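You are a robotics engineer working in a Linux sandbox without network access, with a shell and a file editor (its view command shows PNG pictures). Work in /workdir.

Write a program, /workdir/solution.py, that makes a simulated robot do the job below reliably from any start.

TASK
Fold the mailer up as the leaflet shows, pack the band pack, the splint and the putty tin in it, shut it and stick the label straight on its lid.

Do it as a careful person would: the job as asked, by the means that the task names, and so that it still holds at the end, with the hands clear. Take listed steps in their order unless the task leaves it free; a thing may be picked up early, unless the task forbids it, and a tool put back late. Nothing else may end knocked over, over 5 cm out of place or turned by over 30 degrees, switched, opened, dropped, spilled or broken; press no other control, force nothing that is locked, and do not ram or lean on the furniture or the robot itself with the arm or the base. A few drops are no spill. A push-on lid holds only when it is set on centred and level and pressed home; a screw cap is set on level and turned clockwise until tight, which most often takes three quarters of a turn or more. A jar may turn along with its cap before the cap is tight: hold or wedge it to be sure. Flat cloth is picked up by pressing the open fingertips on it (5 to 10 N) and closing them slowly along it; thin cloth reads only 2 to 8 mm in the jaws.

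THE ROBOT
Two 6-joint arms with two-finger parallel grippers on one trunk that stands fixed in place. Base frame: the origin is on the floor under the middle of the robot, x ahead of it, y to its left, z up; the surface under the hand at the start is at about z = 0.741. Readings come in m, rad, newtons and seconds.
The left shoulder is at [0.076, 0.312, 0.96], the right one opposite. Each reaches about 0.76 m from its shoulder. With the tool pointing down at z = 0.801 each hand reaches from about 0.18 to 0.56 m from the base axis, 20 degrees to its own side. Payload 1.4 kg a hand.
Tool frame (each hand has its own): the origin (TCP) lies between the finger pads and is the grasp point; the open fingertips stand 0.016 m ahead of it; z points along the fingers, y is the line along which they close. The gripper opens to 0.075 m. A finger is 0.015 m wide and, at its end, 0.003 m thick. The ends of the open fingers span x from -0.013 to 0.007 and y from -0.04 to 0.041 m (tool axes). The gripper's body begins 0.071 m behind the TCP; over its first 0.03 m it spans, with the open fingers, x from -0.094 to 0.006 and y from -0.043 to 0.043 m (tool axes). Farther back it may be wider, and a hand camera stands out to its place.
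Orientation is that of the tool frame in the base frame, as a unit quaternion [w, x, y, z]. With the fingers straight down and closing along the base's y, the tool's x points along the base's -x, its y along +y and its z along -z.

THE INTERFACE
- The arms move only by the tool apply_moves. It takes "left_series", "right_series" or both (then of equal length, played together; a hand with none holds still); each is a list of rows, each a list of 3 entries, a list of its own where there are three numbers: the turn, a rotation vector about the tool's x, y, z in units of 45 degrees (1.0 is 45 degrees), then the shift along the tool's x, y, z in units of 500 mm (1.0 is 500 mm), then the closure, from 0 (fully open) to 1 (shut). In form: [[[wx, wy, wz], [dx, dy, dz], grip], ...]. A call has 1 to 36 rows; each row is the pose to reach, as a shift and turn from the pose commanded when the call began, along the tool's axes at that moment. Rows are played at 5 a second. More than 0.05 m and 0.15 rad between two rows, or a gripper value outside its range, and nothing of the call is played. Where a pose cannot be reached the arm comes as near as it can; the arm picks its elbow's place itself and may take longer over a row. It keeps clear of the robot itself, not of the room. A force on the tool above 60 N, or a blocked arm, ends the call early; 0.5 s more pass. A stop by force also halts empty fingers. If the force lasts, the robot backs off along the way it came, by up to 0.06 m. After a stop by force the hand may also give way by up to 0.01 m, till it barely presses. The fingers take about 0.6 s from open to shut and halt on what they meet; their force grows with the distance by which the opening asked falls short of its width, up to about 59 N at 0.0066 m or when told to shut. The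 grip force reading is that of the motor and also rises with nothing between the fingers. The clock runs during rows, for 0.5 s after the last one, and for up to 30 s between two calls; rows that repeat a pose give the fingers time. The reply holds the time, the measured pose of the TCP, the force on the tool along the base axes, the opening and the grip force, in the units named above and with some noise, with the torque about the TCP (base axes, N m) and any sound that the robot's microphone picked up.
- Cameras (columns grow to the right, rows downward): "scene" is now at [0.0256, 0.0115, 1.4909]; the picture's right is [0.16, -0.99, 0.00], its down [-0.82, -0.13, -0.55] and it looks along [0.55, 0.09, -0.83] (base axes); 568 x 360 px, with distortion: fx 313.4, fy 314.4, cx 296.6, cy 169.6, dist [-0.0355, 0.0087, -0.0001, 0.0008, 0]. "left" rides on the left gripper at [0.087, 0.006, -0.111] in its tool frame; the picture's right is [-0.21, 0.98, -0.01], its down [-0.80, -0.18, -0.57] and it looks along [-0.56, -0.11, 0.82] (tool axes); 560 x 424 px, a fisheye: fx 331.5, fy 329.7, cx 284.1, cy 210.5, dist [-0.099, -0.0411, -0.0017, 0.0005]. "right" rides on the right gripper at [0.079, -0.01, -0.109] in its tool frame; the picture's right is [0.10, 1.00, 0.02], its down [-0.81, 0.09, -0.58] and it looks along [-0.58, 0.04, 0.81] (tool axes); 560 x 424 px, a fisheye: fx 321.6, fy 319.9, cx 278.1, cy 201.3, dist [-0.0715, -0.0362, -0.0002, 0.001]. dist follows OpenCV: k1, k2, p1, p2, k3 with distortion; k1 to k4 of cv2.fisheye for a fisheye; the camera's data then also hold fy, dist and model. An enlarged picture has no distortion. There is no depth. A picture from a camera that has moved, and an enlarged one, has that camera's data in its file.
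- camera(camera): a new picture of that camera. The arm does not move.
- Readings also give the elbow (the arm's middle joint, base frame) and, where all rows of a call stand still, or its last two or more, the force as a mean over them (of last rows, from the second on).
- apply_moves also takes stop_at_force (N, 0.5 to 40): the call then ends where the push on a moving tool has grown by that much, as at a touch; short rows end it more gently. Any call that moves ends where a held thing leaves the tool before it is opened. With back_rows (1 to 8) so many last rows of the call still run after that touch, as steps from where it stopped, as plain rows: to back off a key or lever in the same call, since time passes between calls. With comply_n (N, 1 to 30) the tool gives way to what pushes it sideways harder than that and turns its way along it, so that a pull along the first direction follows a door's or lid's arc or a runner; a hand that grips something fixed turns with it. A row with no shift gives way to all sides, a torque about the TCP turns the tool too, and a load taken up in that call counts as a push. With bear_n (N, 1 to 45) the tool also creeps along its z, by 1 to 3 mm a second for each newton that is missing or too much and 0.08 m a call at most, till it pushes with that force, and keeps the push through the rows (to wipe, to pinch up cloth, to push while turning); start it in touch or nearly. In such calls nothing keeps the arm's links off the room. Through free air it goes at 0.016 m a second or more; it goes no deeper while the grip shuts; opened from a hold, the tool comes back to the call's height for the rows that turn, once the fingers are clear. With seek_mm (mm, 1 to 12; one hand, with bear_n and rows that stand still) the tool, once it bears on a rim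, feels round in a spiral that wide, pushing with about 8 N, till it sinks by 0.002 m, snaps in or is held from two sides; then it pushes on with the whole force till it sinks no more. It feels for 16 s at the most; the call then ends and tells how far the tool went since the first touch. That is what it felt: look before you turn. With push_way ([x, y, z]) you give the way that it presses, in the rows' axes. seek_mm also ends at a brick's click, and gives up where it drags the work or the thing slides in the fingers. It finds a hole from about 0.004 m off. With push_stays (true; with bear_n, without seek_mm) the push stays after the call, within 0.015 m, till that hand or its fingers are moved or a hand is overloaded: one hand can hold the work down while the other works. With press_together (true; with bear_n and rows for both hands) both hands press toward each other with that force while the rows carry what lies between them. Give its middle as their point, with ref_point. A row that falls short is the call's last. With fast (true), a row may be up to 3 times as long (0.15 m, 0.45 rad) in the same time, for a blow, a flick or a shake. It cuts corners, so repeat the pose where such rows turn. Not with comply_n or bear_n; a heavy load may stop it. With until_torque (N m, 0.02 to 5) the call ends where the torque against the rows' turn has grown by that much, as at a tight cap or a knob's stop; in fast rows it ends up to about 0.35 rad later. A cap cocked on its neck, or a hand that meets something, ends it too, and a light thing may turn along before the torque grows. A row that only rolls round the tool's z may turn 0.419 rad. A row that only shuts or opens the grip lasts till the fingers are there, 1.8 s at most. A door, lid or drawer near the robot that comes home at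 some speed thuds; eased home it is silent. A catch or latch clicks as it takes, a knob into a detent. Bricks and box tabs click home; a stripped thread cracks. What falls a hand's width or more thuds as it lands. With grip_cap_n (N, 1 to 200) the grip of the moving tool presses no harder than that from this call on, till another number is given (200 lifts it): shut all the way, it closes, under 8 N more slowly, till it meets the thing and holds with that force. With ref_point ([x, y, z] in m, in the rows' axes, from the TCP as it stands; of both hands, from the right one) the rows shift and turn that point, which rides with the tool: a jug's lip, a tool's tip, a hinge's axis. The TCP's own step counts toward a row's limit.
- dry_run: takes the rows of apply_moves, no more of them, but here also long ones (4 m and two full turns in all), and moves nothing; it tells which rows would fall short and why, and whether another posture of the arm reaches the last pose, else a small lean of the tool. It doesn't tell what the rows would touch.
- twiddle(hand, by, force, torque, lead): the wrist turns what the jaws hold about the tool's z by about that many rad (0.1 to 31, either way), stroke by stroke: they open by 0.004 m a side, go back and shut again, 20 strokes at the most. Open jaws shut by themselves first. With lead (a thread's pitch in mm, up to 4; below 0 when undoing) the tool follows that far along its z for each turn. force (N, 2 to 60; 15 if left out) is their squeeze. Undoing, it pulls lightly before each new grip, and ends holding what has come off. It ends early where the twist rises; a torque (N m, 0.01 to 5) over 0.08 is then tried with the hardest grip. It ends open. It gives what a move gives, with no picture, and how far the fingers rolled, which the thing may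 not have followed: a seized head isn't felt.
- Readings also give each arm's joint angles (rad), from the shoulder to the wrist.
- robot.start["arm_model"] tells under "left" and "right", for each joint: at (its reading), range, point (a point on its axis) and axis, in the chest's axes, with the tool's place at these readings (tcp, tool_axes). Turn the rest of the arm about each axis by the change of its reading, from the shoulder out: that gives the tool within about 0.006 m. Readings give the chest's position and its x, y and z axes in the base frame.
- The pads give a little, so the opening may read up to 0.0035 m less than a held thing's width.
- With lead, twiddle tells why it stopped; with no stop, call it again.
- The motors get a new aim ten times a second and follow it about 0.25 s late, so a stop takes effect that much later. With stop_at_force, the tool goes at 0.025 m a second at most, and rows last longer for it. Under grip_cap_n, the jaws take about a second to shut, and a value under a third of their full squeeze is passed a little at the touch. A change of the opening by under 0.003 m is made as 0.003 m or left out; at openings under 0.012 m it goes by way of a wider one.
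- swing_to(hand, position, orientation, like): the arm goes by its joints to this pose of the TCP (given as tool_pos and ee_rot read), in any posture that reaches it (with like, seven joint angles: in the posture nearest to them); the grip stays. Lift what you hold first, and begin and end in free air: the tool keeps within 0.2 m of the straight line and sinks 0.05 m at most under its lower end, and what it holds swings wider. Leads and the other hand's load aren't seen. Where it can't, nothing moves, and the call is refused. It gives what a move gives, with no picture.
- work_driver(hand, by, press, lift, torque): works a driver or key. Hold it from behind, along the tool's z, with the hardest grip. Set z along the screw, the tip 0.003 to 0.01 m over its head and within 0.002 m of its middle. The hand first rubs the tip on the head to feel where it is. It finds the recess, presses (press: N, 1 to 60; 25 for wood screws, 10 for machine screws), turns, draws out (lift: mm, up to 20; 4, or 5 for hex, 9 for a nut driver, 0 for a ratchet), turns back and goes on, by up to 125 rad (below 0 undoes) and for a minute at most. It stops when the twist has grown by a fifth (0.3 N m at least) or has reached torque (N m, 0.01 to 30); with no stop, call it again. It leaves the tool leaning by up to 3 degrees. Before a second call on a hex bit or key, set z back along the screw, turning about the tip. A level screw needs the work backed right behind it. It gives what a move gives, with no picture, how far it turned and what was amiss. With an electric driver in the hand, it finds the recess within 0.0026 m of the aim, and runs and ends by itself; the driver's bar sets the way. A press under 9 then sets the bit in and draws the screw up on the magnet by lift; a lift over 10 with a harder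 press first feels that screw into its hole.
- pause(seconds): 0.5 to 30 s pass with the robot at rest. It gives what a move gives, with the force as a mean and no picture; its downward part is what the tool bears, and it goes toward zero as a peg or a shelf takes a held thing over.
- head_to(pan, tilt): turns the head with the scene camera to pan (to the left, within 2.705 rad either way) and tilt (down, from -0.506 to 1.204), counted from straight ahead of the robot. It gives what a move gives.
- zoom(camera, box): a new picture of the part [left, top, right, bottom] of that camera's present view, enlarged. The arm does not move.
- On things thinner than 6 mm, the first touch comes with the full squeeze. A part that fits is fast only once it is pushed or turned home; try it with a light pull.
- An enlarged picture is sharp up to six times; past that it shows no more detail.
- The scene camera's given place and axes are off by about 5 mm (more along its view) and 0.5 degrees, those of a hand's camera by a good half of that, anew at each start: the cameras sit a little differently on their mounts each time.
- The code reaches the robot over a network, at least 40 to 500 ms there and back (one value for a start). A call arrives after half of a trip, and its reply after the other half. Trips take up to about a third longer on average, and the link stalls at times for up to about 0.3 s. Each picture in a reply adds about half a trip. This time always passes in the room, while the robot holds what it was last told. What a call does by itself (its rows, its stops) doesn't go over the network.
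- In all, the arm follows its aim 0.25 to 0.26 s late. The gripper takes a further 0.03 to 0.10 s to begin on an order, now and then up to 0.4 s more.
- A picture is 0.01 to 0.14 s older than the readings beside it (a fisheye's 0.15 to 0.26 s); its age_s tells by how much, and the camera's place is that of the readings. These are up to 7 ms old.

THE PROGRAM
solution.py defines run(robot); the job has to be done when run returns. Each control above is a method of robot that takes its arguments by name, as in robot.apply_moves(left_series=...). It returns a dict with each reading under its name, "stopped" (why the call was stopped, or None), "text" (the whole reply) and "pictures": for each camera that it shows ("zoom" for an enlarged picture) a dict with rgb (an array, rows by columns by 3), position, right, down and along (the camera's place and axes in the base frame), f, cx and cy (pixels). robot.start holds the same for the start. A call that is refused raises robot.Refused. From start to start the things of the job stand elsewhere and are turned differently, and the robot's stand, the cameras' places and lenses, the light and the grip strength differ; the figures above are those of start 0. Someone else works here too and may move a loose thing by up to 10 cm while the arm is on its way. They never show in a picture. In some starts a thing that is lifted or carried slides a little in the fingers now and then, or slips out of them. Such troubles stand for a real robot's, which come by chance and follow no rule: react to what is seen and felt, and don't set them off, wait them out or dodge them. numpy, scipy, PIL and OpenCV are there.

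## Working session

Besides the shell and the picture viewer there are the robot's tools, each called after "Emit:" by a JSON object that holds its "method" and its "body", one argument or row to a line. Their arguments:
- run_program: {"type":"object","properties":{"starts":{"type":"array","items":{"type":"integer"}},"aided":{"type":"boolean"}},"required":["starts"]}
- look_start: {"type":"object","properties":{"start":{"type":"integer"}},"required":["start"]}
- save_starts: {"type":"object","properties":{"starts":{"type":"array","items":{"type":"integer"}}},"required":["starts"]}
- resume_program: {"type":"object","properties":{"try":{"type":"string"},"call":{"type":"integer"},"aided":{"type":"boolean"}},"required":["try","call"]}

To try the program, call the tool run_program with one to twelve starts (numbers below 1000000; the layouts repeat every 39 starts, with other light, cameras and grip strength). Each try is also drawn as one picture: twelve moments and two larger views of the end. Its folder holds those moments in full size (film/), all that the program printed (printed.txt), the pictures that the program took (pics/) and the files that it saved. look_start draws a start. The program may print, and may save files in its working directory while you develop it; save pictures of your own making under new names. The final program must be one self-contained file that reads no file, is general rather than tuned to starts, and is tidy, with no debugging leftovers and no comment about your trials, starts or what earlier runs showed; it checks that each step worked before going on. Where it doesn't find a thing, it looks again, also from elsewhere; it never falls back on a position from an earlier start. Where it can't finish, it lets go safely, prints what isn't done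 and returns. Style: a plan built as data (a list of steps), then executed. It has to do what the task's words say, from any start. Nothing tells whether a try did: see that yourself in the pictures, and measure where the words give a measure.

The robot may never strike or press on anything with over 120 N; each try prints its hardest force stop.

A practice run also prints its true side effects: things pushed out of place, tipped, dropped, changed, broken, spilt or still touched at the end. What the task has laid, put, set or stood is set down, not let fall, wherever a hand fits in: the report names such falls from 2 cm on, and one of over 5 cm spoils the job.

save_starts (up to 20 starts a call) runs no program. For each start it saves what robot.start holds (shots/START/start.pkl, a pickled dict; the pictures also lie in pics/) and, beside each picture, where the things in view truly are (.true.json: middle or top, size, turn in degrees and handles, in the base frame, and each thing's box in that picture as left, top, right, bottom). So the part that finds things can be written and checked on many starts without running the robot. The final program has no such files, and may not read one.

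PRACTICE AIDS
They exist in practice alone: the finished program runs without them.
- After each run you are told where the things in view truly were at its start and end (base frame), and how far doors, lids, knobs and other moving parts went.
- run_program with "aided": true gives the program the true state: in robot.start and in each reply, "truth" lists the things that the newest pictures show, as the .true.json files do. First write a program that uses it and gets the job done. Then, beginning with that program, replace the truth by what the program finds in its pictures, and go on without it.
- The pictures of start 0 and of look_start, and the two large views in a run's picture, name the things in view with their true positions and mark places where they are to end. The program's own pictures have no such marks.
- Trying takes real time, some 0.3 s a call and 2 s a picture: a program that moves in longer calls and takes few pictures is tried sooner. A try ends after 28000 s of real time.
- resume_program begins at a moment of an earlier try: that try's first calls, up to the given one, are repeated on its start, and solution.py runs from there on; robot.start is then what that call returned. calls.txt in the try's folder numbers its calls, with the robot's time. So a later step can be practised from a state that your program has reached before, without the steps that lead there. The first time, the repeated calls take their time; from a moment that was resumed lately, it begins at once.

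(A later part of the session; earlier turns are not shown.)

```bash
cd /workdir && python3 - <<'EOF'
s=open('src/fold.py').read()
s=s.replace("[(-s * x, 25) for x in (0, 20, 40, 60)], attempt)","[(s * 20, y) for y in (100, 140, 170)], attempt)")
s=s.replace("[(-s * x, 22) for x in (20, 40, 60, 75)] + [(-s * 125, 0)]","[(-s * x, 30) for x in (20, 40, 60, 80)]")
s=s.replace("[(-s * 20, -20), (-s * 45, -28)]","[(-s * 20, -15), (-s * 45, -20)]")
open('src/fold.py','w').write(s)
EOF
cat > exp/e19.py <<'EOF'
def run(robot):
    b=stored_bench(robot);A=b.angles
    VERB[0]=2
    for f in (dict(front=15),dict(front=88)):
        if A['front']<75: raise_front(b,0);look(b,'front',**f)
    VERB[0]=0
    for f in (dict(left_wing=15),dict(back=62),dict(back=88)):
        if A['back']<75: raise_back(b,0);look(b,'back',**f)
    for e in ('left back ear','left front ear','right back ear','right front ear'):
        if A[e]<60 and A['front']>70 and A['back']>70: fold_ear(b,0,e);look(b,e,**{e:80})
    if not FAKE: return
    for h in HANDS:
        for f in (side_angles(h,0,15),side_angles(h,47,35),side_angles(h,90,180)):
            roll_side(b,0,h);look(b,h,**f)
EOF
sh f.sh e19 | tail -22
```

```text
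   plan z-1+1-9 x-9-1+1; z-1+1-9 x-9-1+1; z-1+1-9 x-9-1+1; z-1+1-9 x-9-1+1; z-1+1-9 x-9-1+1; z-1+1-9 x-9-1+1; z-1+1-9 x-9-1+1;
   plan z+3+6-6 x-8+1-3; z+2+6-6 x-9+1-2; z+3+6-6 x-8+1-3; z+4+4-7 x-8+1-4; z+4+4-7 x-8+1-4; z+4+4-7 x-8+1-4; z+4+4-7 x-8+1-4; z+4+4-7 x-8+1-4;
   plan z+0+4-8 x+1-8-4; z+0+4-8 x+1-8-4; z+0+4-8 x+1-8-4; z+0+4-8 x+1-8-4; z+0+4-8 x+1-8-4; z+0+4-8 x+1-8-4; z+0+4-8 x+1-8-4;
   plan z+7+4-4 x+5-8+0; z+6+4-5 x+5-8+0; z+7+4-4 x+4-8-2; z+8+2-4 x-1-7-6; z+8+0-4 x-3-4-7; z+8+0-4 x-4+0-8; z+8+0-4 x-4+0-8; z+8+0-4 x-4-2-8; z+8+2-4 x-3-3-8;
 cpu 1.4354524612426758
  File "/workdir/tools/fake.py", line 35, in <module>
  File "/workdir/solution.py", line 1202, in run
  File "/workdir/solution.py", line 1060, in raise_back
  File "/workdir/solution.py", line 1175, in _held
  File "/workdir/solution.py", line 816, in hold
    T = plan_stroke(self.mailer, [stop], [room])[0][0]
  File "/workdir/solution.py", line 550, in plan_stroke
    raise Trouble(f"the {room.hand} hand has {lack} at stop {len(trail)} of its stroke")
solution.Trouble: the right hand has no room at stop 0 of its stroke
```

```bash
cd /workdir && python3 - <<'EOF'
s=open('src/fold.py').read()
s=s.replace("[(s * 20, y) for y in (100, 140, 170)], attempt)","[(s * x, 48) for x in (20, 0, -20, -40)], attempt)")
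s=s.replace("[(-s * 20, -15), (-s * 45, -20)]","[(-s * 20, -20), (-s * 45, -28)]")
open('src/fold.py','w').write(s)
EOF
cat > exp/e19.py <<'EOF'
def run(robot):
    b=stored_bench(robot);A=b.angles
    for f in (dict(left_wing=15),dict(back=62)):
        if A['back']<40: raise_back(b,0);look(b,'back',**f)
    VERB[0]=2
    for f in (dict(front=15),dict(front=88)):
        if A['front']<75: raise_front(b,0);look(b,'front',**f)
    VERB[0]=0
    if A['back']<75 and A['front']>70: raise_back(b,0);look(b,'back',back=88)
    for e in ('left back ear','left front ear','right back ear','right front ear'):
        if A[e]<60 and A['front']>70 and A['back']>70: fold_ear(b,0,e);look(b,e,**{e:80})
    if not FAKE: return
    for h in HANDS:
        for f in (side_angles(h,0,15),side_angles(h,47,35),side_angles(h,90,180)):
            roll_side(b,0,h);look(b,h,**f)
EOF
sh f.sh e19 | tail -22 | cut -c1-150
```

```text
   plan z+0+4-8 x+1-8-4; z+0+4-8 x+1-8-4; z+0+4-8 x+1-8-4; z+0+4-8 x+1-8-4; z+0+4-8 x+1-8-4; z+0+4-8 x+1-8-4; z+0+4-8 x+1-8-4;
   plan z+7+4-4 x+5-8+0; z+6+4-5 x+5-8+0; z+7+4-4 x+4-8-2; z+8+2-4 x-1-7-6; z+8+0-4 x-3-4-7; z+8+0-4 x-4+0-8; z+8+0-4 x-4+0-8; z+8+0-4 x-4-2-8; z+8+2-
   plan z-1+1-9 x-9-1+1; z-1+1-9 x-9-1+1; z-1+1-9 x-9-1+1; z-1+1-9 x-9-1+1; z-1+1-9 x-9-1+1; z-1+1-9 x-9-1+1; z-1+1-9 x-9-1+1;
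 cpu 0.9524497985839844
  File "/workdir/tools/fake.py", line 35, in <module>
  File "/workdir/solution.py", line 1201, in run
  File "/workdir/solution.py", line 1074, in raise_front
  File "/workdir/solution.py", line 1031, in prise
  File "/workdir/solution.py", line 1175, in _held
  File "/workdir/solution.py", line 816, in hold
    T = plan_stroke(self.mailer, [stop], [room])[0][0]
  File "/workdir/solution.py", line 550, in plan_stroke
    raise Trouble(f"the {room.hand} hand has {lack} at stop {len(trail)} of its stroke")
solution.Trouble: the right hand has no room at stop 0 of its stroke
```

```bash
cd /workdir && cat tools/top.py | head -40; python3 - <<'EOF'
import json
T={}
for c in ['scene','right','left']:
    for t in json.load(open(f'shots/3/pics/000_{c}.true.json'))['things']: T[t['name']]=t
print(list(T))
print(T['label']);print(T['band pack']);print(T['mailer'])
EOF
```

```text
import sys,pickle,json; sys.path[:0]=['src','tools']
from core import *; from mont import mont
ims=[]
for st in map(int,sys.argv[1:]):
    s=pickle.load(open(f'shots/{st}/start.pkl','rb'));v=View(s['pictures']['scene'])
    z=json.load(open(f'shots/{st}/pics/000_scene.true.json'))['things'][0]['foot_top_z'][0]
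    Y,X=np.meshgrid(np.arange(0.7,-0.7,-0.0025),np.arange(1.0,0.1,-0.0025))
    im=sample(v.rgb,v.project(np.stack([X,Y,0*X+z],-1)))[...,::-1].copy()
    for x in np.arange(0.2,1,0.1):
        r=int(round((1-x)/0.0025));im[r,::4]=255;cv2.putText(im,'%.1f'%x,(2,r),0,0.4,(0,255,255))
    for y in np.arange(-0.6,0.7,0.2):
        r=int(round((.7-y)/0.0025));im[::4,r]=255;cv2.putText(im,'%.1f'%y,(r,12),0,0.4,(0,255,255))
    cv2.putText(im,str(st),(500,40),0,0.8,(0,0,255),2)
    ims.append(im)
mont(ims,'tmp/m.jpg',3)
['mailer', 'band pack', 'mailer inside', 'splint', 'putty tin', 'label', 'mailer right wall top', 'mailer right inner wall', 'mailer right outer wall', 'mailer right back ear', 'mailer front wall', 'mailer left front ear', 'mailer right front ear', 'mailer right lid wing', 'mailer back wall', 'mailer left outer wall']
{'name': 'label', 'centre': [0.662, -0.281, 0.822], 'size': [0.11, 0.092, 0.0], 'yaw': -62.0, 'tilt': 0, 'foot_top_z': [0.821, 0.823], 'box': [66, 309, 118, 352]}
{'name': 'band pack', 'centre': [0.351, 0.244, 0.756], 'size': [0.084, 0.05, 0.018], 'yaw': -4.0, 'tilt': 0, 'foot_top_z': [0.747, 0.765], 'box': [391, 108, 459, 191]}
{'name': 'mailer', 'centre': [0.408, -0.012, 0.748], 'size': [0.206, 0.123, 0.003], 'yaw': -125.0, 'tilt': 0, 'foot_top_z': [0.747, 0.75], 'box': [121, 107, 302, 260]}
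```

```bash
cd /workdir && cat > tools/top2.py <<'EOF'
import sys,pickle,json; sys.path[:0]=['src','tools']
from core import *
ims=[];r_=0.0034
for st in map(int,sys.argv[1:]):
    s=pickle.load(open(f'shots/{st}/start.pkl','rb'));v=View(s['pictures']['scene'])
    z=json.load(open(f'shots/{st}/pics/000_scene.true.json'))['things'][0]['foot_top_z'][0]
    Y,X=np.meshgrid(np.arange(0.6,-0.6,-r_),np.arange(0.98,0.15,-r_))
    im=sample(v.rgb,v.project(np.stack([X,Y,0*X+z],-1)))[...,::-1].copy()
    for x in (0.3,0.45,0.6,0.75):
        r=int(round((.98-x)/r_));im[r,::5]=255
    r=int(round(.6/r_));im[::5,r]=255
    cv2.putText(im,str(st),(5,22),0,0.7,(0,0,255),2)
    ims.append(im)
while len(ims)%5: ims.append(ims[0]*0)
cv2.imwrite('tmp/m.jpg',np.vstack([np.hstack(ims[i:i+5]) for i in range(0,len(ims),5)]))
EOF
python3 tools/top2.py $(seq 0 19)
```

```text
(no output)
```

View /workdir/tmp/m.jpg

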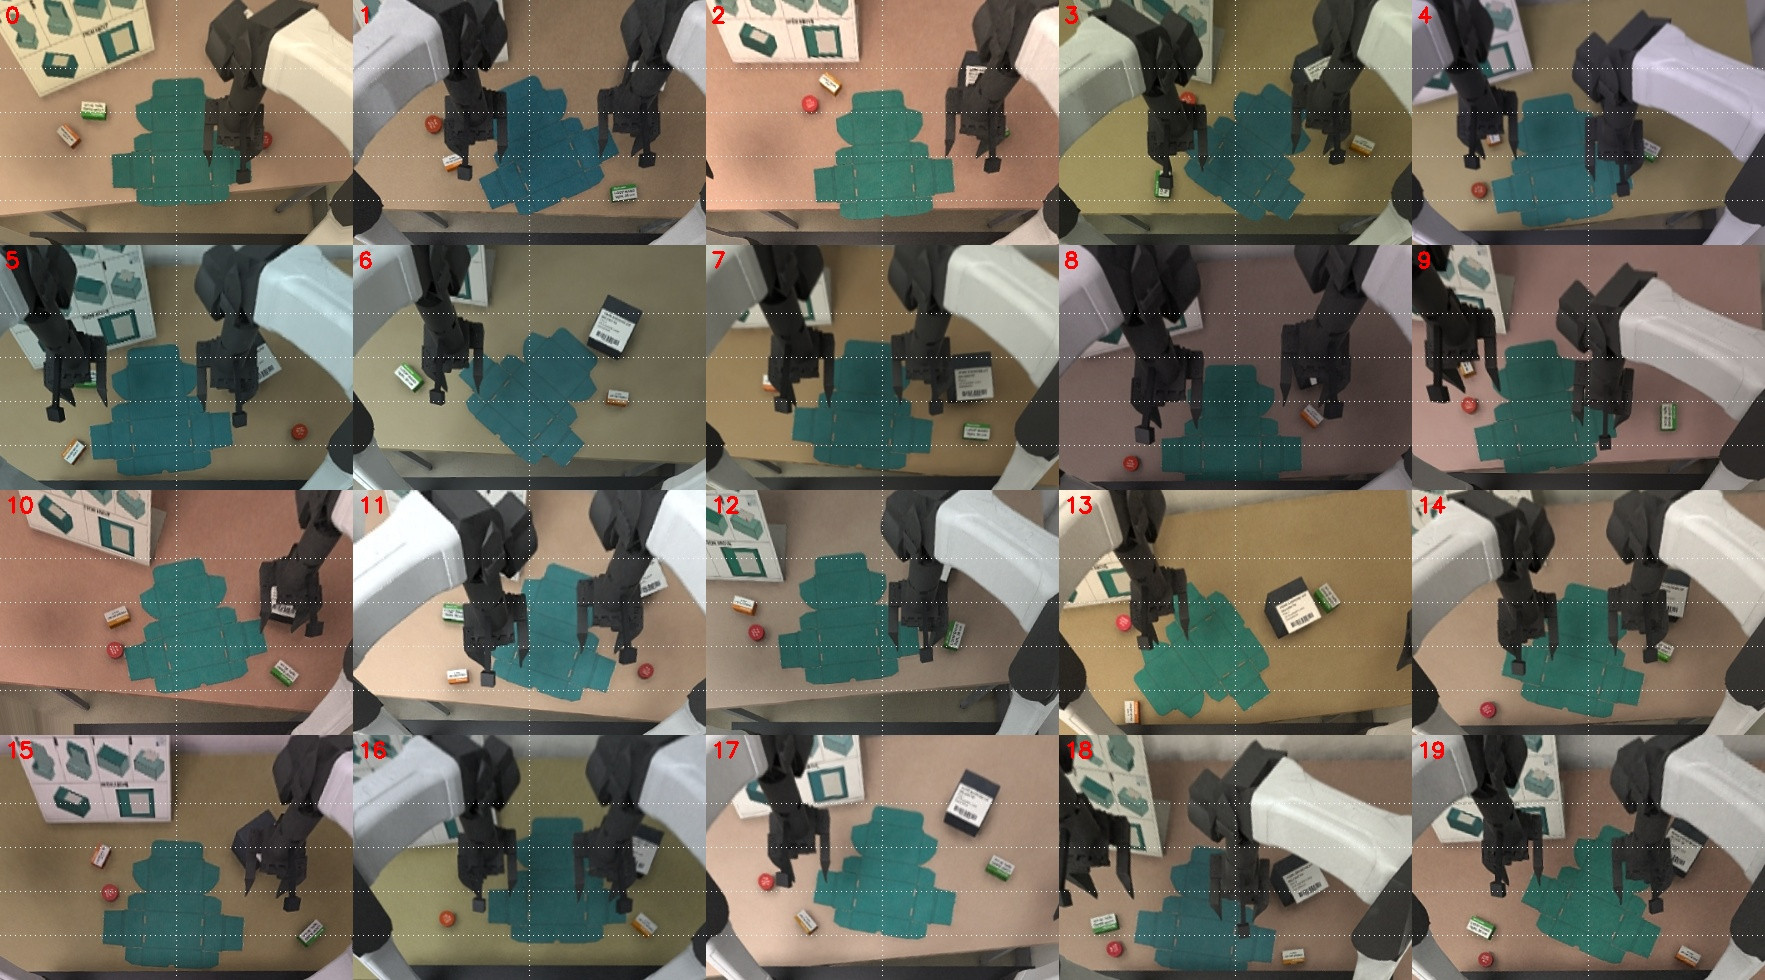

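```bash
cd /workdir && python3 - <<'EOF'
s=open('src/fold.py').read()
a=s.index('def front_turning(');b=s.index('def ear_turning(')
s=s[:a]+'''def rearing(panel, edge, out, way, back, lean, length):
    """Stops that put a leaning finger under the raised edge of a panel and take it through a list of creases.

    back: the creases on the way back, as the card follows the finger. length: of the crease, in mm.
    """
    crease, tilts = np.cross(out, EZ), np.tile(np.arange(-56, 57, 8), 2)
    turns = (rot(-crease * lean * DEG) @ rot(np.outer(tilts, out) * DEG)
             @ np.repeat([axes(-EZ, crease), axes(-EZ, -crease)], len(tilts) // 2, 0))
    turns = np.vstack([rot(EZ * skew * DEG) @ turns for skew in (-12, 0, 12)])
    costs = np.concatenate([(tilts / 45) ** 2 + skew for skew in (0.4, 0, 0.4)])

    def stop(angles, off=0.0, high=0.0):
        place, slope = folded(angles)[panel], sum(angles.values())
        point = apply(place, np.array([*edge, 0]) * MM) / MM - 17 * rot(crease * max(slope, 90 - lean) * DEG) @ out
        point = np.maximum(point, (-np.inf, -np.inf, 1)) + off * out + high * EZ
        rise = min(90 - slope, lean + 12) * DEG
        size = (0.45 + 0.006 * max(angles.values())) * length / np.interp(slope + lean, (70, 90), (40, 46))
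        size *= np.clip((slope - sum(way[0].values())) / 20, 0, 1) / math.sin(slope * DEG + rise)
        return touch(point, EZ if slope < 40 else -place[:3, 2], lambda _: costs, out, turns, angles=angles,
                     force=size * (EZ * math.sin(rise) - out * math.cos(rise)), without=tuple(angles), speed=0.05,
                     closure=closure_for(np.interp(slope, (60, 120), (75, 40))))

    return ([stop(way[0], 22, 20), stop(way[0], 14)] + [stop(angles) for angles in way]
            + eased([stop(back[-1], 20, 5)] + [stop(angles) for angles in back[::-1]]))


def front_turning(x, now, over, lean):
    way, back = np.linspace(now, over, 9), np.linspace(over, 88, 5)[1:]
    return rearing("front", (x, -124.5), -EY, *([{"front": a} for a in part] for part in (way, back)), lean, 200)


'''+s[b:]
a=s.index('def side_lifting(');b=s.index('def side_rolling(')
s=s[:a]+'''def side_lifting(hand, angles, lean):
    outer, rolled = angles[f"{hand} outer"], angles[f"{hand} top"] + angles[f"{hand} inner"]
    way = [(outer, rolled), *np.linspace((outer + 10, rolled + 10), (88, rolled + 30), 5), (90, 85)]
    back = np.linspace((88, 60), (46, 36), 4)
    return rearing(f"{hand} inner", (SIDE[hand] * 233.7, 0), SIDE[hand] * EX,
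                   *([side_angles(hand, *pair) for pair in part] for part in (way, back)), lean, 70)


'''+s[b:]
s=s.replace("bench.plan(hand, front_turning(s * 32, now, 149))","bench.plan_first(hand, (front_turning(s * 32, now, 149, lean) for lean in LEANS))")
s=s.replace("bench.plan(hand, *(side_lifting(hand, y) for y in (-15, 15)))","bench.plan_first(hand, (side_lifting(hand, angles, lean) for lean in LEANS))")
s=s.replace("SCOOP = closure_for(36)","LEANS = (42, 30, 18, 8)")
s=s.replace("[(s * x, 48) for x in (20, 0, -20, -40)]","[(s * 15, y) for y in (100, 140, 175)]")
s=s.replace("(10, 22, 36, 52, 70, 88, 102, 118)","(10, 22, 34, 48, 62, 76, 90, 104)").replace("stop(52, 170)","stop(44, 170)")
open('src/fold.py','w').write(s)
s=open('src/work.py').read()
s=s.replace('''    def travel(self''','''    def plan_first(self, hand, choices, **how):
        """The first of several lists of stops that can be played."""
        for stops in choices:
            try:
                return self.plan(hand, stops, **how)
            except Trouble as error:
                trouble = error
        raise trouble

    def travel(self''')
open('src/work.py','w').write(s)
EOF
cat > tools/feas.py <<'EOF'
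"""which sub-actions can be planned at which mailer poses (no things)"""
import sys,multiprocessing as mp
src=open('/workdir/tools/fake.py').read().split('t=time.time()')[0];exec(src)
S.log=lambda *a:None
ST=[('fp',S.raise_front,(),dict(front=15)),('ft',S.raise_front,(),dict(front=88)),('wp',S.raise_back,(),{'left wing':15}),('bl',S.raise_back,(),dict(back=56)),('bp',S.raise_back,(),dict(back=88))]
ST+=[(e[0]+e.split()[1][0],S.fold_ear,(e,),{e:78}) for e in ('left back ear','left front ear','right back ear','right front ear')]
for h in S.HANDS: ST+=[(h[0].upper()+n,S.roll_side,(h,),S.side_angles(h,*a)) for n,a in (('p',(0,15)),('l',(47,35)),('r',(90,180)))]
only=sys.argv[1].split(',') if sys.argv[1]!='all' else [s[0] for s in ST]
def one(p):
    A={};out=[]
    for n,f,a,then in ST:
        if n in only:
            b=S.stored_bench(Fake(12));b.things={};b.mailer=S.level(p[0],p[1],0.741,p[2]*S.DEG);b.angles.update(A)
            for h in S.HANDS: b.arms[h].errors=S.Arm.USUAL.copy()
            try: b.step_back();f(b,0,*a);b.step_back()
            except S.Trouble as e:
                w=str(e).split();out.append(f"{n}:{w[1][0]}{w[5][:3]}{w[8] if len(w)>8 else ''}")
        A.update(then)
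    return f"{p} "+' '.join(out)
P=[(x,y,w) for w in eval(sys.argv[4]) for x in eval(sys.argv[2]) for y in eval(sys.argv[3])]
with mp.Pool(2) as pool:
    for r in pool.imap(one,P): print(r)
EOF
sh b.sh e19; export OMP_NUM_THREADS=1 OPENBLAS_NUM_THREADS=1; time python3 tools/feas.py all "(.33,.36,.39,.42,.45)" "(-.06,.02,.1)" "(-90,)"
```

```text
(0.33, -0.06, -90) fp:lroo12 ft:lroo0 bl:rroo0 Lr:rfre
(0.33, 0.02, -90) fp:lfre bl:rroo0
(0.33, 0.1, -90) bl:rroo0 bp:lroo1 Rr:lfre
(0.36, -0.06, -90) bl:rroo0
(0.36, 0.02, -90) bl:rroo0 bp:lroo1
(0.36, 0.1, -90) bl:rroo0 bp:lroo1 rf:rfre Rr:lfre
(0.39, -0.06, -90) bl:rroo0 bp:lroo1
(0.39, 0.02, -90) bl:rroo0 bp:lroo1
(0.39, 0.1, -90) bl:rroo0 bp:lroo1 lf:lfre rf:rfre
(0.42, -0.06, -90) bl:rroo0 bp:lroo1
(0.42, 0.02, -90) bl:rroo0 bp:lroo1
(0.42, 0.1, -90) bl:rroo0 bp:lroo1
(0.45, -0.06, -90) bl:rroo0 bp:lroo1
(0.45, 0.02, -90) bl:rroo0 bp:lroo1
(0.45, 0.1, -90) bl:rroo0 bp:lroo1
real	1m20.991s
user	2m3.368s
sys	0m24.561s
```

```bash
cd /workdir && cat tools/diag.py | head -30; cat > tmp/t.py <<'EOF'
import sys
src=open('/workdir/tools/fake.py').read().split('t=time.time()')[0];exec(src)
S.log=lambda *a:None
b=S.stored_bench(Fake(12));b.things={};b.mailer=S.level(.39,0.02,0.741,-90*S.DEG);b.angles.update({'front':88,'left wing':15})
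b.step_back()
st=b.plan('left',S.back_lifting('left'))
for x in (0,20,45,70,90,115):
  for y in (-30,-15,0,15):
    try: b.hold([(x,y)],st,press=25);T=S.inverse(b.mailer)@b.holds['right'][0];print(x,y,'ok',T[:3,2]*9,T[:3,0]*9,b.holds['right'][1]);b.step_back()
    except S.Trouble as e: print(x,y,str(e)[-30:])
EOF
python3 tmp/t.py
```

```text
import sys,pickle,os,time,numpy as np,json
os.chdir('/workdir/tmp');sys.path.insert(0,'/workdir')
from solution import *
import solution as S
src=open('/workdir/tools/fake.py').read().split("S.FAKE=True")[0]
exec(src)
b=stored_bench(Fake(int(sys.argv[1])))
h='left'
b.arms['right'].read=b.arms['right'].told=pose(axes(-EZ,-EX),(0.25,-0.45,1.0))
for wall in ('back','front'):
  ts=wall_turning(h,wall,150)
  for st in ts:
    room=b.room(h,st.angles,st.without)
    T=b.mailer@st.poses
    q,r=solve_arm(h,T);g=room.clearance(T,st.closure,True)
    room.points=room.points[:0];g2=room.clearance(T,st.closure,True)
    print(wall,st.angles,len(T),(r>0.04).sum(),((r>0.04)&(g2>0)).sum(),((r>0.04)&(g>0)).sum(),g[r>0.04].max() if (r>0.04).any() else None)
    ok=(r>0.04)&(g>0)
    nb=len(T)//22
    if wall=='back':
      for row,rr in zip(ok.reshape(nb,22),(r>0.04).reshape(nb,22)): print('     ',''.join('#' if o else ('x' if p else '.') for o,p in zip(row,rr)))
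0 -30 o room at stop 0 of its stroke
0 -15 o room at stop 0 of its stroke
0 0 o room at stop 0 of its stroke
0 15 o room at stop 0 of its stroke
20 -30 o room at stop 0 of its stroke
20 -15 o room at stop 0 of its stroke
20 0 o room at stop 0 of its stroke
20 15 o room at stop 0 of its stroke
45 -30 o room at stop 0 of its stroke
45 -15 o room at stop 0 of its stroke
45 0 o room at stop 0 of its stroke
45 15 o room at stop 0 of its stroke
70 -30 o room at stop 0 of its stroke
70 -15 o room at stop 0 of its stroke
70 0 ok [-6 2 -6] [6 3 -6] [-0 -0 -25]
70 15 ok [-7 2 -5] [6 3 -6] [-0 -0 -24]
90 -30 ok [-5 0 -7] [-5 -6 4] [-0 -0 -25]
90 -15 ok [-5 0 -7] [-6 -4 4] [-0 -0 -25]
90 0 ok [-5 2 -7] [-8 -3 4] [-0 -0 -25]
90 15 ok [-5 5 -5] [-5 -7 -2] [-0 -0 -24]
115 -30 ok [-6 2 -6] [-2 -9 -0] [-0 -0 -25]
115 -15 ok [-6 3 -6] [-4 -8 0] [-0 -0 -25]
115 0 ok [-6 3 -6] [-6 -7 2] [-0 -0 -25]
115 15 ok [-5 5 -5] [-6 -6 0] [-0 -0 -25]
```

```bash
cd /workdir && python3 - <<'EOF'
s=open('src/fold.py').read()
s=s.replace("(10, 22, 34, 48, 62, 76, 90, 104)","(10, 22, 36, 52, 70, 88, 104, 122)").replace("stop(44, 170)","stop(54, 170)")
s=s.replace("[(-s * 20, -20), (-s * 45, -28)]","[(-s * 60, 0), (-s * 75, -5), (-s * 90, -12)]")
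open('src/fold.py','w').write(s)
EOF
sh b.sh e19; export OMP_NUM_THREADS=1 OPENBLAS_NUM_THREADS=1; sed -i 's/dict(back=56)/dict(back=64)/' tools/feas.py;  python3 tools/feas.py bl,bp "(.33,.36,.39,.42,.45)" "(-.06,.02,.1)" "(-90,)"
```

```text
(0.33, -0.06, -90) 
(0.33, 0.02, -90) 
(0.33, 0.1, -90) bp:lfre
(0.36, -0.06, -90) 
(0.36, 0.02, -90) 
(0.36, 0.1, -90) 
(0.39, -0.06, -90) 
(0.39, 0.02, -90) 
(0.39, 0.1, -90) 
(0.42, -0.06, -90) 
(0.42, 0.02, -90) 
(0.42, 0.1, -90) 
(0.45, -0.06, -90) 
(0.45, 0.02, -90) 
(0.45, 0.1, -90) bp:lroo1
```

```bash
cd /workdir && cat > exp/e19.py <<'EOF'
def run(robot):
    b=stored_bench(robot);A=b.angles
    VERB[0]=2
    for f in (dict(front=15),dict(front=88)):
        if A['front']<75: raise_front(b,0);look(b,'front',**f)
    VERB[0]=0
    for f in (dict(left_wing=15),dict(back=64),dict(back=88)):
        if A['back']<75 and A['front']>70: raise_back(b,0);look(b,'back',**f)
    for e in ('left back ear','left front ear','right back ear','right front ear'):
        if A[e]<60 and A['front']>70 and A['back']>70: fold_ear(b,0,e);look(b,e,**{e:80})
EOF
sh f.sh e19 | tail -2 | cut -c1-150
```

```text
   plan z-6+4-5 x+6+2-6; z-6+4-5 x+6+2-6; z-7+2-5 x+5-1-7; z-7+0-5 x+5-2-7; z-7+2-5 x+4-4-7; z-7+2-5 x+4-4-7; z-7+2-5 x+4-4-7;
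 cpu 6.543711185455322
```

Emit:
{"method": "run_program", "body": {
  "starts": [12],
  "aided": true
}}

```text
start 12: the program ran to its end; ended at 75 s after 28 calls; force stops 0; side effects: none; picture: runs/045_start12/film.png
truly, at the start (base frame, m): mailer middle [0.45, 0.119, 0.736], turned -84.0 degrees; band pack middle [0.473, -0.23, 0.743], turned -16.0 degrees; mailer inside top [0.454, 0.119, 0.737], turned -84.0 degrees; splint middle [0.573, 0.466, 0.744], turned 74.0 degrees; putty tin middle [0.482, 0.424, 0.743], turned 27.0 degrees; label middle [0.66, -0.149, 0.809], turned -109.0 degrees; mailer right front ear middle [0.372, -0.017, 0.736], turned to -0.0 degrees (shut 90.0, open 0.0); mailer right wall top middle [0.468, -0.05, 0.736], turned to 0.0 degrees (shut 90.0, open 0.0); mailer right inner wall middle [0.472, -0.084, 0.736], turned to 0.0 degrees (shut 90.0, open 0.0); mailer right outer wall middle [0.464, -0.015, 0.736], turned to 0.0 degrees (shut 90.0, open 0.0); mailer front wall middle [0.358, 0.109, 0.736], turned to 0.0 degrees (shut 90.0, open 0.0); mailer right back ear middle [0.555, 0.002, 0.736], turned to 0.0 degrees (shut 90.0, open 0.0); mailer back wall middle [0.543, 0.129, 0.736], turned to -0.0 degrees (shut 90.0, open 0.0); mailer left front ear middle [0.346, 0.236, 0.736], turned to -0.0 degrees (shut 90.0, open 0.0); mailer left inner wall middle [0.429, 0.322, 0.736], turned to 0.0 degrees (shut 90.0, open 0.0); mailer right lid wing middle [0.647, 0.024, 0.736], turned to 0.0 degrees (shut 90.0, open 0.0)
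truly, at the end (base frame, m): mailer middle [0.45, 0.118, 0.736], turned -85.0 degrees; band pack middle [0.473, -0.23, 0.743], turned -16.0 degrees; mailer inside top [0.454, 0.118, 0.737], turned -85.0 degrees; splint middle [0.573, 0.466, 0.744], turned 74.0 degrees; putty tin middle [0.482, 0.424, 0.743], turned 27.0 degrees; label middle [0.66, -0.149, 0.809], turned -109.0 degrees; mailer left inner wall middle [0.433, 0.321, 0.736], turned to -0.0 degrees (shut 90.0, open 0.0); mailer left front ear middle [0.35, 0.237, 0.747], turned to -0.0 degrees (shut 90.0, open 0.0); mailer left wall top middle [0.435, 0.287, 0.736], turned to -0.0 degrees (shut 90.0, open 0.0); mailer left outer wall middle [0.438, 0.252, 0.736], turned to 0.4 degrees (shut 90.0, open 0.0); mailer left back ear middle [0.53, 0.253, 0.736], turned to 0.0 degrees (shut 90.0, open 0.0); mailer front wall middle [0.359, 0.11, 0.747], turned to 21.2 degrees (shut 90.0, open 0.0)
truly, parts that move: mailer right front ear turns from 90 (shut) to 0 (open) degrees: -0 at the start, -0 to -0 on the way, -0 at the end; mailer right wall top turns from 90 (shut) to 0 (open) degrees: 0 at the start, 0 to 0 on the way, 0 at the end; mailer right inner wall turns from 90 (shut) to 0 (open) degrees: 0 at the start, 0 to 0 on the way, 0 at the end; mailer right outer wall turns from 90 (shut) to 0 (open) degrees: 0 at the start, 0 to 0.2 on the way, 0 at the end; mailer front wall turns from 90 (shut) to 0 (open) degrees: 0 at the start, 0 to 43.2 on the way, 21.2 at the end; mailer right back ear turns from 90 (shut) to 0 (open) degrees: 0 at the start, 0 to 0 on the way, 0 at the end; mailer back wall turns from 90 (shut) to 0 (open) degrees: -0 at the start, -0 to 2.5 on the way, -0 at the end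; mailer left front ear turns from 90 (shut) to 0 (open) degrees: -0 at the start, -0 to -0 on the way, -0 at the end
```

```bash
cd /workdir && W=170 sh l.sh 3 0.7 | grep -v plan
```

```text
[6s] held z[-8 2 -4]: r tip[-14 96 -2] F[0 -1 17] o0  M[450, 119, 736] -84 t0 | 
[11s]   2/10 lag[-0 1 0]: l tip[-30 -96 5] F[0 1 8] o75  M[450, 119, 736] -84 t0 | 
[15s]   4/10 lag[-2 -4 -0]: l tip[-28 -83 6] F[-1 -15 2] o75  M[450, 119, 736] -84 t0 | 
[17s]   6/10 lag[-2 -4 0]: l tip[-28 -82 13] F[-0 -12 -2] o75  M[450, 119, 736] -84 t0 | F=5
[18s]   8/10 lag[-1 -2 3]: l tip[-29 -80 26] F[-1 -10 -2] o75  M[451, 119, 738] -84 t2 | F=13
[20s]   10/10 lag[0 2 9]: l tip[-30 -77 34] F[-1 -10 -2] o75  M[452, 120, 738] -85 t3 | F=20
[25s]   2/2 lag[-0 1 2]: l tip[-30 -100 33] F[1 2 -0] o75  M[452, 120, 736] -85 t0 | F=6
LOOK front [36s] M[450, 119, 736] -85 t0 | F=6
[45s] held z[-8 2 -4]: r tip[-14 95 -2] F[2 -2 18] o0  M[450, 119, 736] -85 t0 | F=6
[50s]   2/10 lag[-1 2 0]: l tip[-29 -96 5] F[-2 -1 8] o75  M[450, 119, 736] -85 t0 | F=6
[54s]   4/10 lag[-2 -5 -1]: l tip[-28 -82 6] F[1 -13 2] o75  M[450, 119, 736] -85 t0 | F=6
[56s]   6/10 lag[-2 -6 -3]: l tip[-28 -81 17] F[3 -9 -1] o75  M[451, 119, 736] -85 t0 | F=14
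[57s]   8/10 lag[-1 -5 1]: l tip[-29 -78 28] F[-1 -12 0] o75  M[451, 119, 737] -85 t1 | F=24
[58s]   10/10 lag[-1 -6 2]: l tip[-29 -69 41] F[-3 -13 2] o75  M[451, 119, 736] -85 t0 | F=41
[64s]   2/2 lag[-0 1 1]: l tip[-30 -100 33] F[2 1 0] o75  M[451, 119, 736] -85 t0 | F=21
LOOK front [75s] M[450, 118, 736] -85 t0 | F=21
```

```bash
cd /workdir && python3 - <<'EOF'
s=open('src/work.py').read()
a=s.index('    def pushed(');b=s.index('    def play(')
s=s[:a]+'''    def pushed(self, stroke, extra=0.0):
        return [pushing(stroke.hand, T, self.mailer[:3, :3] @ stop.force + extra)
                for stop, T in zip(stroke.stops, stroke.poses)]

'''+s[b:]
a=s.index('    def settle(');b=s.index('    def tip(')
s=s[:a]+'''    def settle(self, stroke, most=4.0, repeats=3):
        """At a stroke's last stop, pushes on harder or softer (by so many newtons at most) till the tips are there."""
        way, extra = unit(np.diff(apply(stroke.poses[-2:], TIP), axis=0)[0]), 0.0
        for _ in range(repeats):
            lag = self.short_of(stroke) @ way
            if abs(lag) > MM:
                extra = np.clip(extra + 220 * lag, -most / 2, most)
                self.play(stroke[-1:], extra * way)

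'''+s[b:]
open('src/work.py','w').write(s)
s=open('src/fold.py').read()
s=s.replace("            bench.rig.wait(3)\n        bench.play(stroke[-2:])","            bench.settle(stroke[:-2], 3, 2)\n            bench.rig.wait(3)\n        bench.play(stroke[-2:])")
s=s.replace("-EY, 63, 36, 3.8,","-EY, 63, 45, 4.2,").replace("53.5, 38, 2.7","53.5, 42, 2.7").replace("< 0.018","< 0.024")
open('src/fold.py','w').write(s)
s=open('exp/dev.py').read()
s=s.replace("' x%.1f'%a[0]","' x%.1f'%np.linalg.norm(a[0])")
open('exp/dev.py','w').write(s)
EOF
sed -i "s/for f in (dict(front=15),dict(front=88)):/for f in (dict(front=88),):/" exp/e19.py; sh b.sh e19
```

```text
(no output)
```

Emit:
{"method": "resume_program", "body": {
  "try": "045_start12",
  "call": 28,
  "aided": true
}}

```text
start 12: the program crashed; ended at 208 s after 47 calls; force stops 0; side effects: none; picture: runs/046_start12/film.png
truly, at the start (base frame, m): mailer middle [0.45, 0.119, 0.736], turned -84.0 degrees; band pack middle [0.473, -0.23, 0.743], turned -16.0 degrees; mailer inside top [0.454, 0.119, 0.737], turned -84.0 degrees; splint middle [0.573, 0.466, 0.744], turned 74.0 degrees; putty tin middle [0.482, 0.424, 0.743], turned 27.0 degrees; label middle [0.66, -0.149, 0.809], turned -109.0 degrees; mailer right front ear middle [0.372, -0.017, 0.736], turned to -0.0 degrees (shut 90.0, open 0.0); mailer right wall top middle [0.468, -0.05, 0.736], turned to 0.0 degrees (shut 90.0, open 0.0); mailer right inner wall middle [0.472, -0.084, 0.736], turned to 0.0 degrees (shut 90.0, open 0.0); mailer right outer wall middle [0.464, -0.015, 0.736], turned to 0.0 degrees (shut 90.0, open 0.0); mailer front wall middle [0.358, 0.109, 0.736], turned to 0.0 degrees (shut 90.0, open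 0.0); mailer right back ear middle [0.555, 0.002, 0.736], turned to 0.0 degrees (shut 90.0, open 0.0); mailer back wall middle [0.543, 0.129, 0.736], turned to -0.0 degrees (shut 90.0, open 0.0); mailer left front ear middle [0.346, 0.236, 0.736], turned to -0.0 degrees (shut 90.0, open 0.0); mailer left inner wall middle [0.429, 0.322, 0.736], turned to 0.0 degrees (shut 90.0, open 0.0); mailer right lid wing middle [0.647, 0.024, 0.736], turned to 0.0 degrees (shut 90.0, open 0.0)
truly, at the end (base frame, m): mailer middle [0.475, 0.073, 0.736], turned -90.0 degrees; band pack middle [0.473, -0.23, 0.743], turned -16.0 degrees; mailer inside top [0.479, 0.073, 0.737], turned -90.0 degrees; splint middle [0.573, 0.466, 0.744], turned 74.0 degrees; putty tin middle [0.482, 0.424, 0.743], turned 27.0 degrees; label middle [0.66, -0.149, 0.809], turned -109.0 degrees; mailer left front ear middle [0.406, 0.201, 0.765], turned to -6.9 degrees (shut 90.0, open 0.0); mailer left inner wall middle [0.476, 0.277, 0.736], turned to -0.0 degrees (shut 90.0, open 0.0); mailer left wall top middle [0.476, 0.243, 0.736], turned to -0.0 degrees (shut 90.0, open 0.0); mailer left outer wall middle [0.476, 0.208, 0.736], turned to 0.0 degrees (shut 90.0, open 0.0); mailer left lid wing middle [0.595, 0.186, 0.845], turned to 25.0 degrees (shut 90.0, open 0.0); mailer left back ear middle [0.553, 0.2, 0.761], turned to 0.0 degrees (shut 90.0, open 0.0)
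truly, parts that move: mailer right front ear turns from 90 (shut) to 0 (open) degrees: -0 at the start, -18 to -0 on the way, -7.1 at the end; mailer right wall top turns from 90 (shut) to 0 (open) degrees: 0 at the start, 0 to 0.2 on the way, 0.2 at the end; mailer right inner wall turns from 90 (shut) to 0 (open) degrees: 0 at the start, 0 to 0 on the way, -0 at the end; mailer right outer wall turns from 90 (shut) to 0 (open) degrees: 0 at the start, 0 to 4.3 on the way, 0.6 at the end; mailer front wall turns from 90 (shut) to 0 (open) degrees: 0 at the start, 0 to 142.8 on the way, 83.5 at the end; mailer right back ear turns from 90 (shut) to 0 (open) degrees: 0 at the start, -0.5 to 3.1 on the way, -0.5 at the end; mailer back wall turns from 90 (shut) to 0 (open) degrees: -0 at the start, -0 to 62.2 on the way, 58.8 at the end; mailer left front ear turns from 90 (shut) to 0 (open) degrees: -0 at the start, -18 to -0 on the way, -6.9 at the end
Traceback (most recent call last):
  File "solution.py", line 1209, in run
    if A['back']<75 and A['front']>70: raise_back(b,0);look(b,'back',**f)
                                       ~~~~~~~~~~^^^^^
  File "solution.py", line 1062, in raise_back
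    stroke = bench.plan(hand, *(back_pressing(s * x, angles["back"], 149) for x in (10, 40)))
  File "solution.py", line 1196, in _planned
    t=time.process_time();s=_plan(self,*a,**k);show(self,s.poses[::2]);return s
                            ~~~~~^^^^^^^^^^^^^
  File "solution.py", line 761, in plan
    raise trouble
  File "solution.py", line 756, in plan
    found.append((*plan_stroke(self.mailer, stops, (self.room(hand, stop.angles, stop.without, other)
                   ~~~~~~~~~~~^^^^^^^^^^^^^^^^^^^^^^^^^^^^^^^^^^^^^^^^^^^^^^^^^^^^^^^^^^^^^^^^^^^^^^^
  File "solution.py", line 550, in plan_stroke
    raise Trouble(f"the {room.hand} hand has {lack} at stop {len(trail)} of its stroke")
<run_path>.Trouble: the left hand has no room at stop 1 of its stroke
```

```bash
cd /workdir && W=170 sh l.sh 3 0.7 | grep -v plan
```

```text
[86s] held z[-6 -0 -7]: r tip[43 18 -2] F[1 1 22] o0  M[450, 118, 736] -85 t0 | F=21
[92s]   2/10 lag[-1 2 -0]: l tip[-31 -83 37] F[-2 -3 2] o75  M[450, 118, 736] -85 t0 | F=22
[94s]   4/10 lag[-1 2 -1]: l tip[-31 -65 63] F[-0 -3 -6] o75  M[450, 118, 736] -85 t0 | F=50
[95s]   6/10 lag[-1 1 -2]: l tip[-31 -45 70] F[-2 -6 -2] o61  M[450, 118, 736] -85 t0 | F=82
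[97s]   8/10 lag[-1 -3 -4]: l tip[-31 -23 62] F[2 -2 0] o42  M[450, 118, 736] -85 t0 | F=117
[98s]   10/10 lag[-1 0 -7]: l tip[-31 -8 47] F[-2 -9 10] o39  M[450, 118, 736] -85 t0 | F=141 Lfe=-12 Rfe=-12
[100s]   1/1 lag[-1 -0 -6] x1.2: l tip[-31 -7 46] F[-1 -6 9] o39  M[450, 118, 736] -85 t0 | F=142 Lfe=-16 Rfe=-16
[100s]   1/1 lag[-1 -0 -6] x2.1: l tip[-31 -7 46] F[-1 -6 9] o39  M[450, 118, 736] -85 t0 | F=142 Lfe=-16 Rfe=-16
[101s]   1/1 lag[-1 -0 -5] x3.0: l tip[-31 -7 46] F[-0 -7 9] o39  M[450, 118, 736] -85 t0 | F=143 Lfe=-17 Rfe=-17
[112s]   2/5 lag[-1 -4 -4]: l tip[-31 -21 61] F[0 -1 -0] o42  M[450, 118, 736] -85 t0 | F=120 Lfe=-7 Rfe=-7
[114s]   4/5 lag[-1 -4 -6]: l tip[-31 -39 74] F[-0 1 -2] o58  M[450, 118, 736] -85 t0 | F=93 Lfe=-7 Rfe=-7
[116s]   5/5 lag[2 -1 -5]: l tip[-34 -62 78] F[-0 -1 -3] o58  M[450, 118, 736] -85 t0 | F=85 Lfe=-7 Rfe=-7
LOOK front [126s] M[450, 118, 736] -85 t0 | F=85 Lfe=-7 Rfe~-7
[135s] held z[-5 5 -5]: r tip[47 166 -5] F[2 -3 17] o0  M[450, 118, 736] -85 t0 | F~85 Lfe~-7 Rfe~-7
[146s]   10/10 lag[-9 5 -4]: l tip[-85 191 49] F[-7 2 4] o75  M[451, 119, 736] -86 t0 | F~85 Lfe~-7 Lw=47 Rfe~-7
[147s]   1/1 lag[-9 5 -5] x1.5: l tip[-86 191 49] F[-6 8 4] o75  M[451, 119, 736] -86 t0 | F~85 Lfe~-7 Lw=48 Rfe~-7
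[148s]   1/1 lag[-9 5 -4] x1.5: l tip[-86 191 49] F[-7 1 6] o75  M[451, 119, 736] -86 t0 | F~85 Lfe~-7 Lw=48 Rfe~-7
[153s]   2/2 lag[2 1 -2]: l tip[-120 195 42] F[-1 -4 -1] o75  M[451, 119, 736] -86 t0 | F~85 Lfe~-7 Lw=24 Rfe~-7
LOOK back [164s] M[449, 118, 736] -86 t0 | F=85 Lfe=-7 Lw~24 Rfe~-7
[173s] held z[-7 4 -4]: r tip[92 -24 -3] F[2 0 23] o0  M[449, 118, 736] -86 t0 | F=85 Lfe=-7 Lw~24 Rfe=-7
[186s]   11/11 lag[7 -4 1]: l tip[-101 -46 118] F[-5 5 -1] o75  M[448, 119, 736] -85 t0 | F=85 Lfe=-7 Lw=45 Rfe=-7 lid=6
[187s]   1/1 lag[7 0 2] x0.6: l tip[-101 -49 118] F[-0 -0 0] o75  M[448, 119, 736] -85 t0 | F=85 Lfe=-7 Lw=43 Rfe=-7 lid=6
[197s]   5/5 lag[1 -0 -5]: l tip[-157 99 124] F[2 -3 0] o75  M[448, 119, 736] -85 t0 | B=62 F=85 Lfe~-7 Lw=25 Rfe=-7 lid~6
LOOK back [208s] M[475, 73, 736] -90 t0 | B~59 F~84 Lfe=-7 Lw=25 Rfe~-7
```

```bash
cd /workdir && python3 - <<'EOF'
s=open('src/fold.py').read()
s=s.replace('''def back_pressing(x, now, over):''','''def back_pressing(hand, now, over):''')
s=s.replace('''        return behind("lid", x, 134, angles, near(2, (-np.sign(x), 0, -1), 75), off, speed=0.05,
                      force=crease_push("back", angles, 72) * np.clip((angle - now) / 50, 0, 1))''','''        x, y = np.interp(angle, (55, 100), (80, 25)), np.interp(angle, (45, 100), (185, 134))
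        return behind("lid", SIDE[hand] * x, y, angles, near(2, (-SIDE[hand], 0, -1), 75), off, speed=0.05,
                      force=crease_push("back", angles, y - 62) * np.clip((angle - now) / 50, 0, 1))''')
s=s.replace('''*(back_pressing(s * x, angles["back"], 149) for x in (10, 40))''','''back_pressing(hand, angles["back"], 149)''')
s=s.replace("[(-s * 60, 0), (-s * 75, -5), (-s * 90, -12)]","[(-s * 55, 0), (-s * 72, 5), (-s * 120, 0)]")
s=s.replace("[(-s * x, 30) for x in (20, 40, 60, 80)]","[(-s * x, 25) for x in (20, 40, 60, 120)]")
open('src/fold.py','w').write(s)
s=open('src/motion.py').read()
s=s.replace("((60, 0.05), (200, 0.09)):","((60, 0.05), (200, 0.09), (300, 0.04), (400, 0.12)):")
open('src/motion.py','w').write(s)
EOF
sh b.sh e19; export OMP_NUM_THREADS=1 OPENBLAS_NUM_THREADS=1; for a in 45 52 60 70; do sed -i "s/dict(back=[4-7].)/dict(back=$a)/" tools/feas.py;  python3 tools/feas.py bp "(.34,.40,.46)" "(-.06,.1)" "(-90,)" | tr '\n' ' '; echo; done; tail -14 runs/046_start12/calls.txt
```

```text
(0.34, -0.06, -90)  (0.34, 0.1, -90)  (0.4, -0.06, -90)  (0.4, 0.1, -90) bp:lroo1 (0.46, -0.06, -90) bp:lroo1 (0.46, 0.1, -90) bp:lroo1 
(0.34, -0.06, -90)  (0.34, 0.1, -90)  (0.4, -0.06, -90)  (0.4, 0.1, -90) bp:lroo1 (0.46, -0.06, -90) bp:lroo1 (0.46, 0.1, -90) bp:lroo1 
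(0.34, -0.06, -90)  (0.34, 0.1, -90)  (0.4, -0.06, -90)  (0.4, 0.1, -90)  (0.46, -0.06, -90)  (0.46, 0.1, -90) bp:lroo1 
(0.34, -0.06, -90)  (0.34, 0.1, -90)  (0.4, -0.06, -90)  (0.4, 0.1, -90)  (0.46, -0.06, -90)  (0.46, 0.1, -90) bp:lroo1 
62 164.5 s apply_moves
63 164.7 s zoom
64 170.2 s apply_moves
65 172.8 s apply_moves
66 176.6 s apply_moves
67 181.1 s apply_moves
68 185.7 s apply_moves
69 186.6 s apply_moves
70 192.4 s pause
71 197.2 s apply_moves
72 200.9 s apply_moves
73 203.1 s apply_moves
74 207.7 s apply_moves
75 207.9 s zoom
```

```bash
cd /workdir && cat > src/slide.py <<'EOF'


# ---------------------------------------------------------------- sliding the blank

def slide(bench, goal):
    """Presses on the flat blank with the shut tips of both hands and slides it to a pose."""
    frames, paths = blend(bench.mailer, goal, np.linspace(0, 1, 5)), {}
    for hand in HANDS:
        spot = np.array([SIDE[hand] * 135, 0, 3])
        stop = touch(spot, EZ, near(2, -EZ, 40), force=-8 * EZ)
        stops = [replace(stop, poses=inverse(bench.mailer) @ frame @ stop.poses, grasps=1e3 * np.arange(len(stop.costs)))
                 for frame in frames]
        poses = bench.plan(hand, stops).poses
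        bench.travel(hand, pose(None, 0.02 * EZ) @ poses[0])
        ways = unit(np.gradient(apply(frames, spot * MM), axis=0))
        paths[hand] = ([poses[0], pushing(hand, poses[0], stop.force)]
                       + [pushing(hand, T, stop.force + 3.6 * way) for T, way in zip(poses, ways)]
                       + [pushing(hand, poses[-1], stop.force), poses[-1], pose(None, 0.025 * EZ) @ poses[-1]])
    bench.rig.move(paths, 0.06)
    bench.mailer = goal
EOF
sed -i 's#src/fold.py#src/slide.py src/fold.py#' b.sh
cat > exp/e19.py <<'EOF'
def run(robot):
    b=stored_bench(robot);A=b.angles
    if A['front']<3:
        for _ in range(2): slide(b,level(.38,.04,b.mailer[2,3],-90*DEG));look(b,'slid') if not FAKE else b.step_back()
    for f in (dict(front=15),dict(front=88),{}):
        if A['front']<75: raise_front(b,0);look(b,'front',**f)
    for f in (dict(left_wing=15),dict(back=64),dict(back=88)):
        if A['back']<75 and A['front']>70: raise_back(b,0);look(b,'back',**f)
    for e in ('left back ear','left front ear','right back ear','right front ear'):
        if A[e]<60 and A['front']>70 and A['back']>70: fold_ear(b,0,e);look(b,e,**{e:80})
EOF
python3 - <<'EOF'
s=open('/workdir/exp/dev.py').read()
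s=s.replace("def stored_bench(robot,st=None):","def stored_bench(robot,st=12):")
s=s.replace("        state(self,f\"  {i+len","        if VERB[0] or not a and n!=5 and n!=2: state(self,f\"  {i+len")
open('/workdir/exp/dev.py','w').write(s)
EOF
sh f.sh e19 | tail -2 | cut -c1-150
```

```text
    raise Trouble(f"the {self.hand} hand has no free way")
solution.Trouble: the left hand has no free way
```

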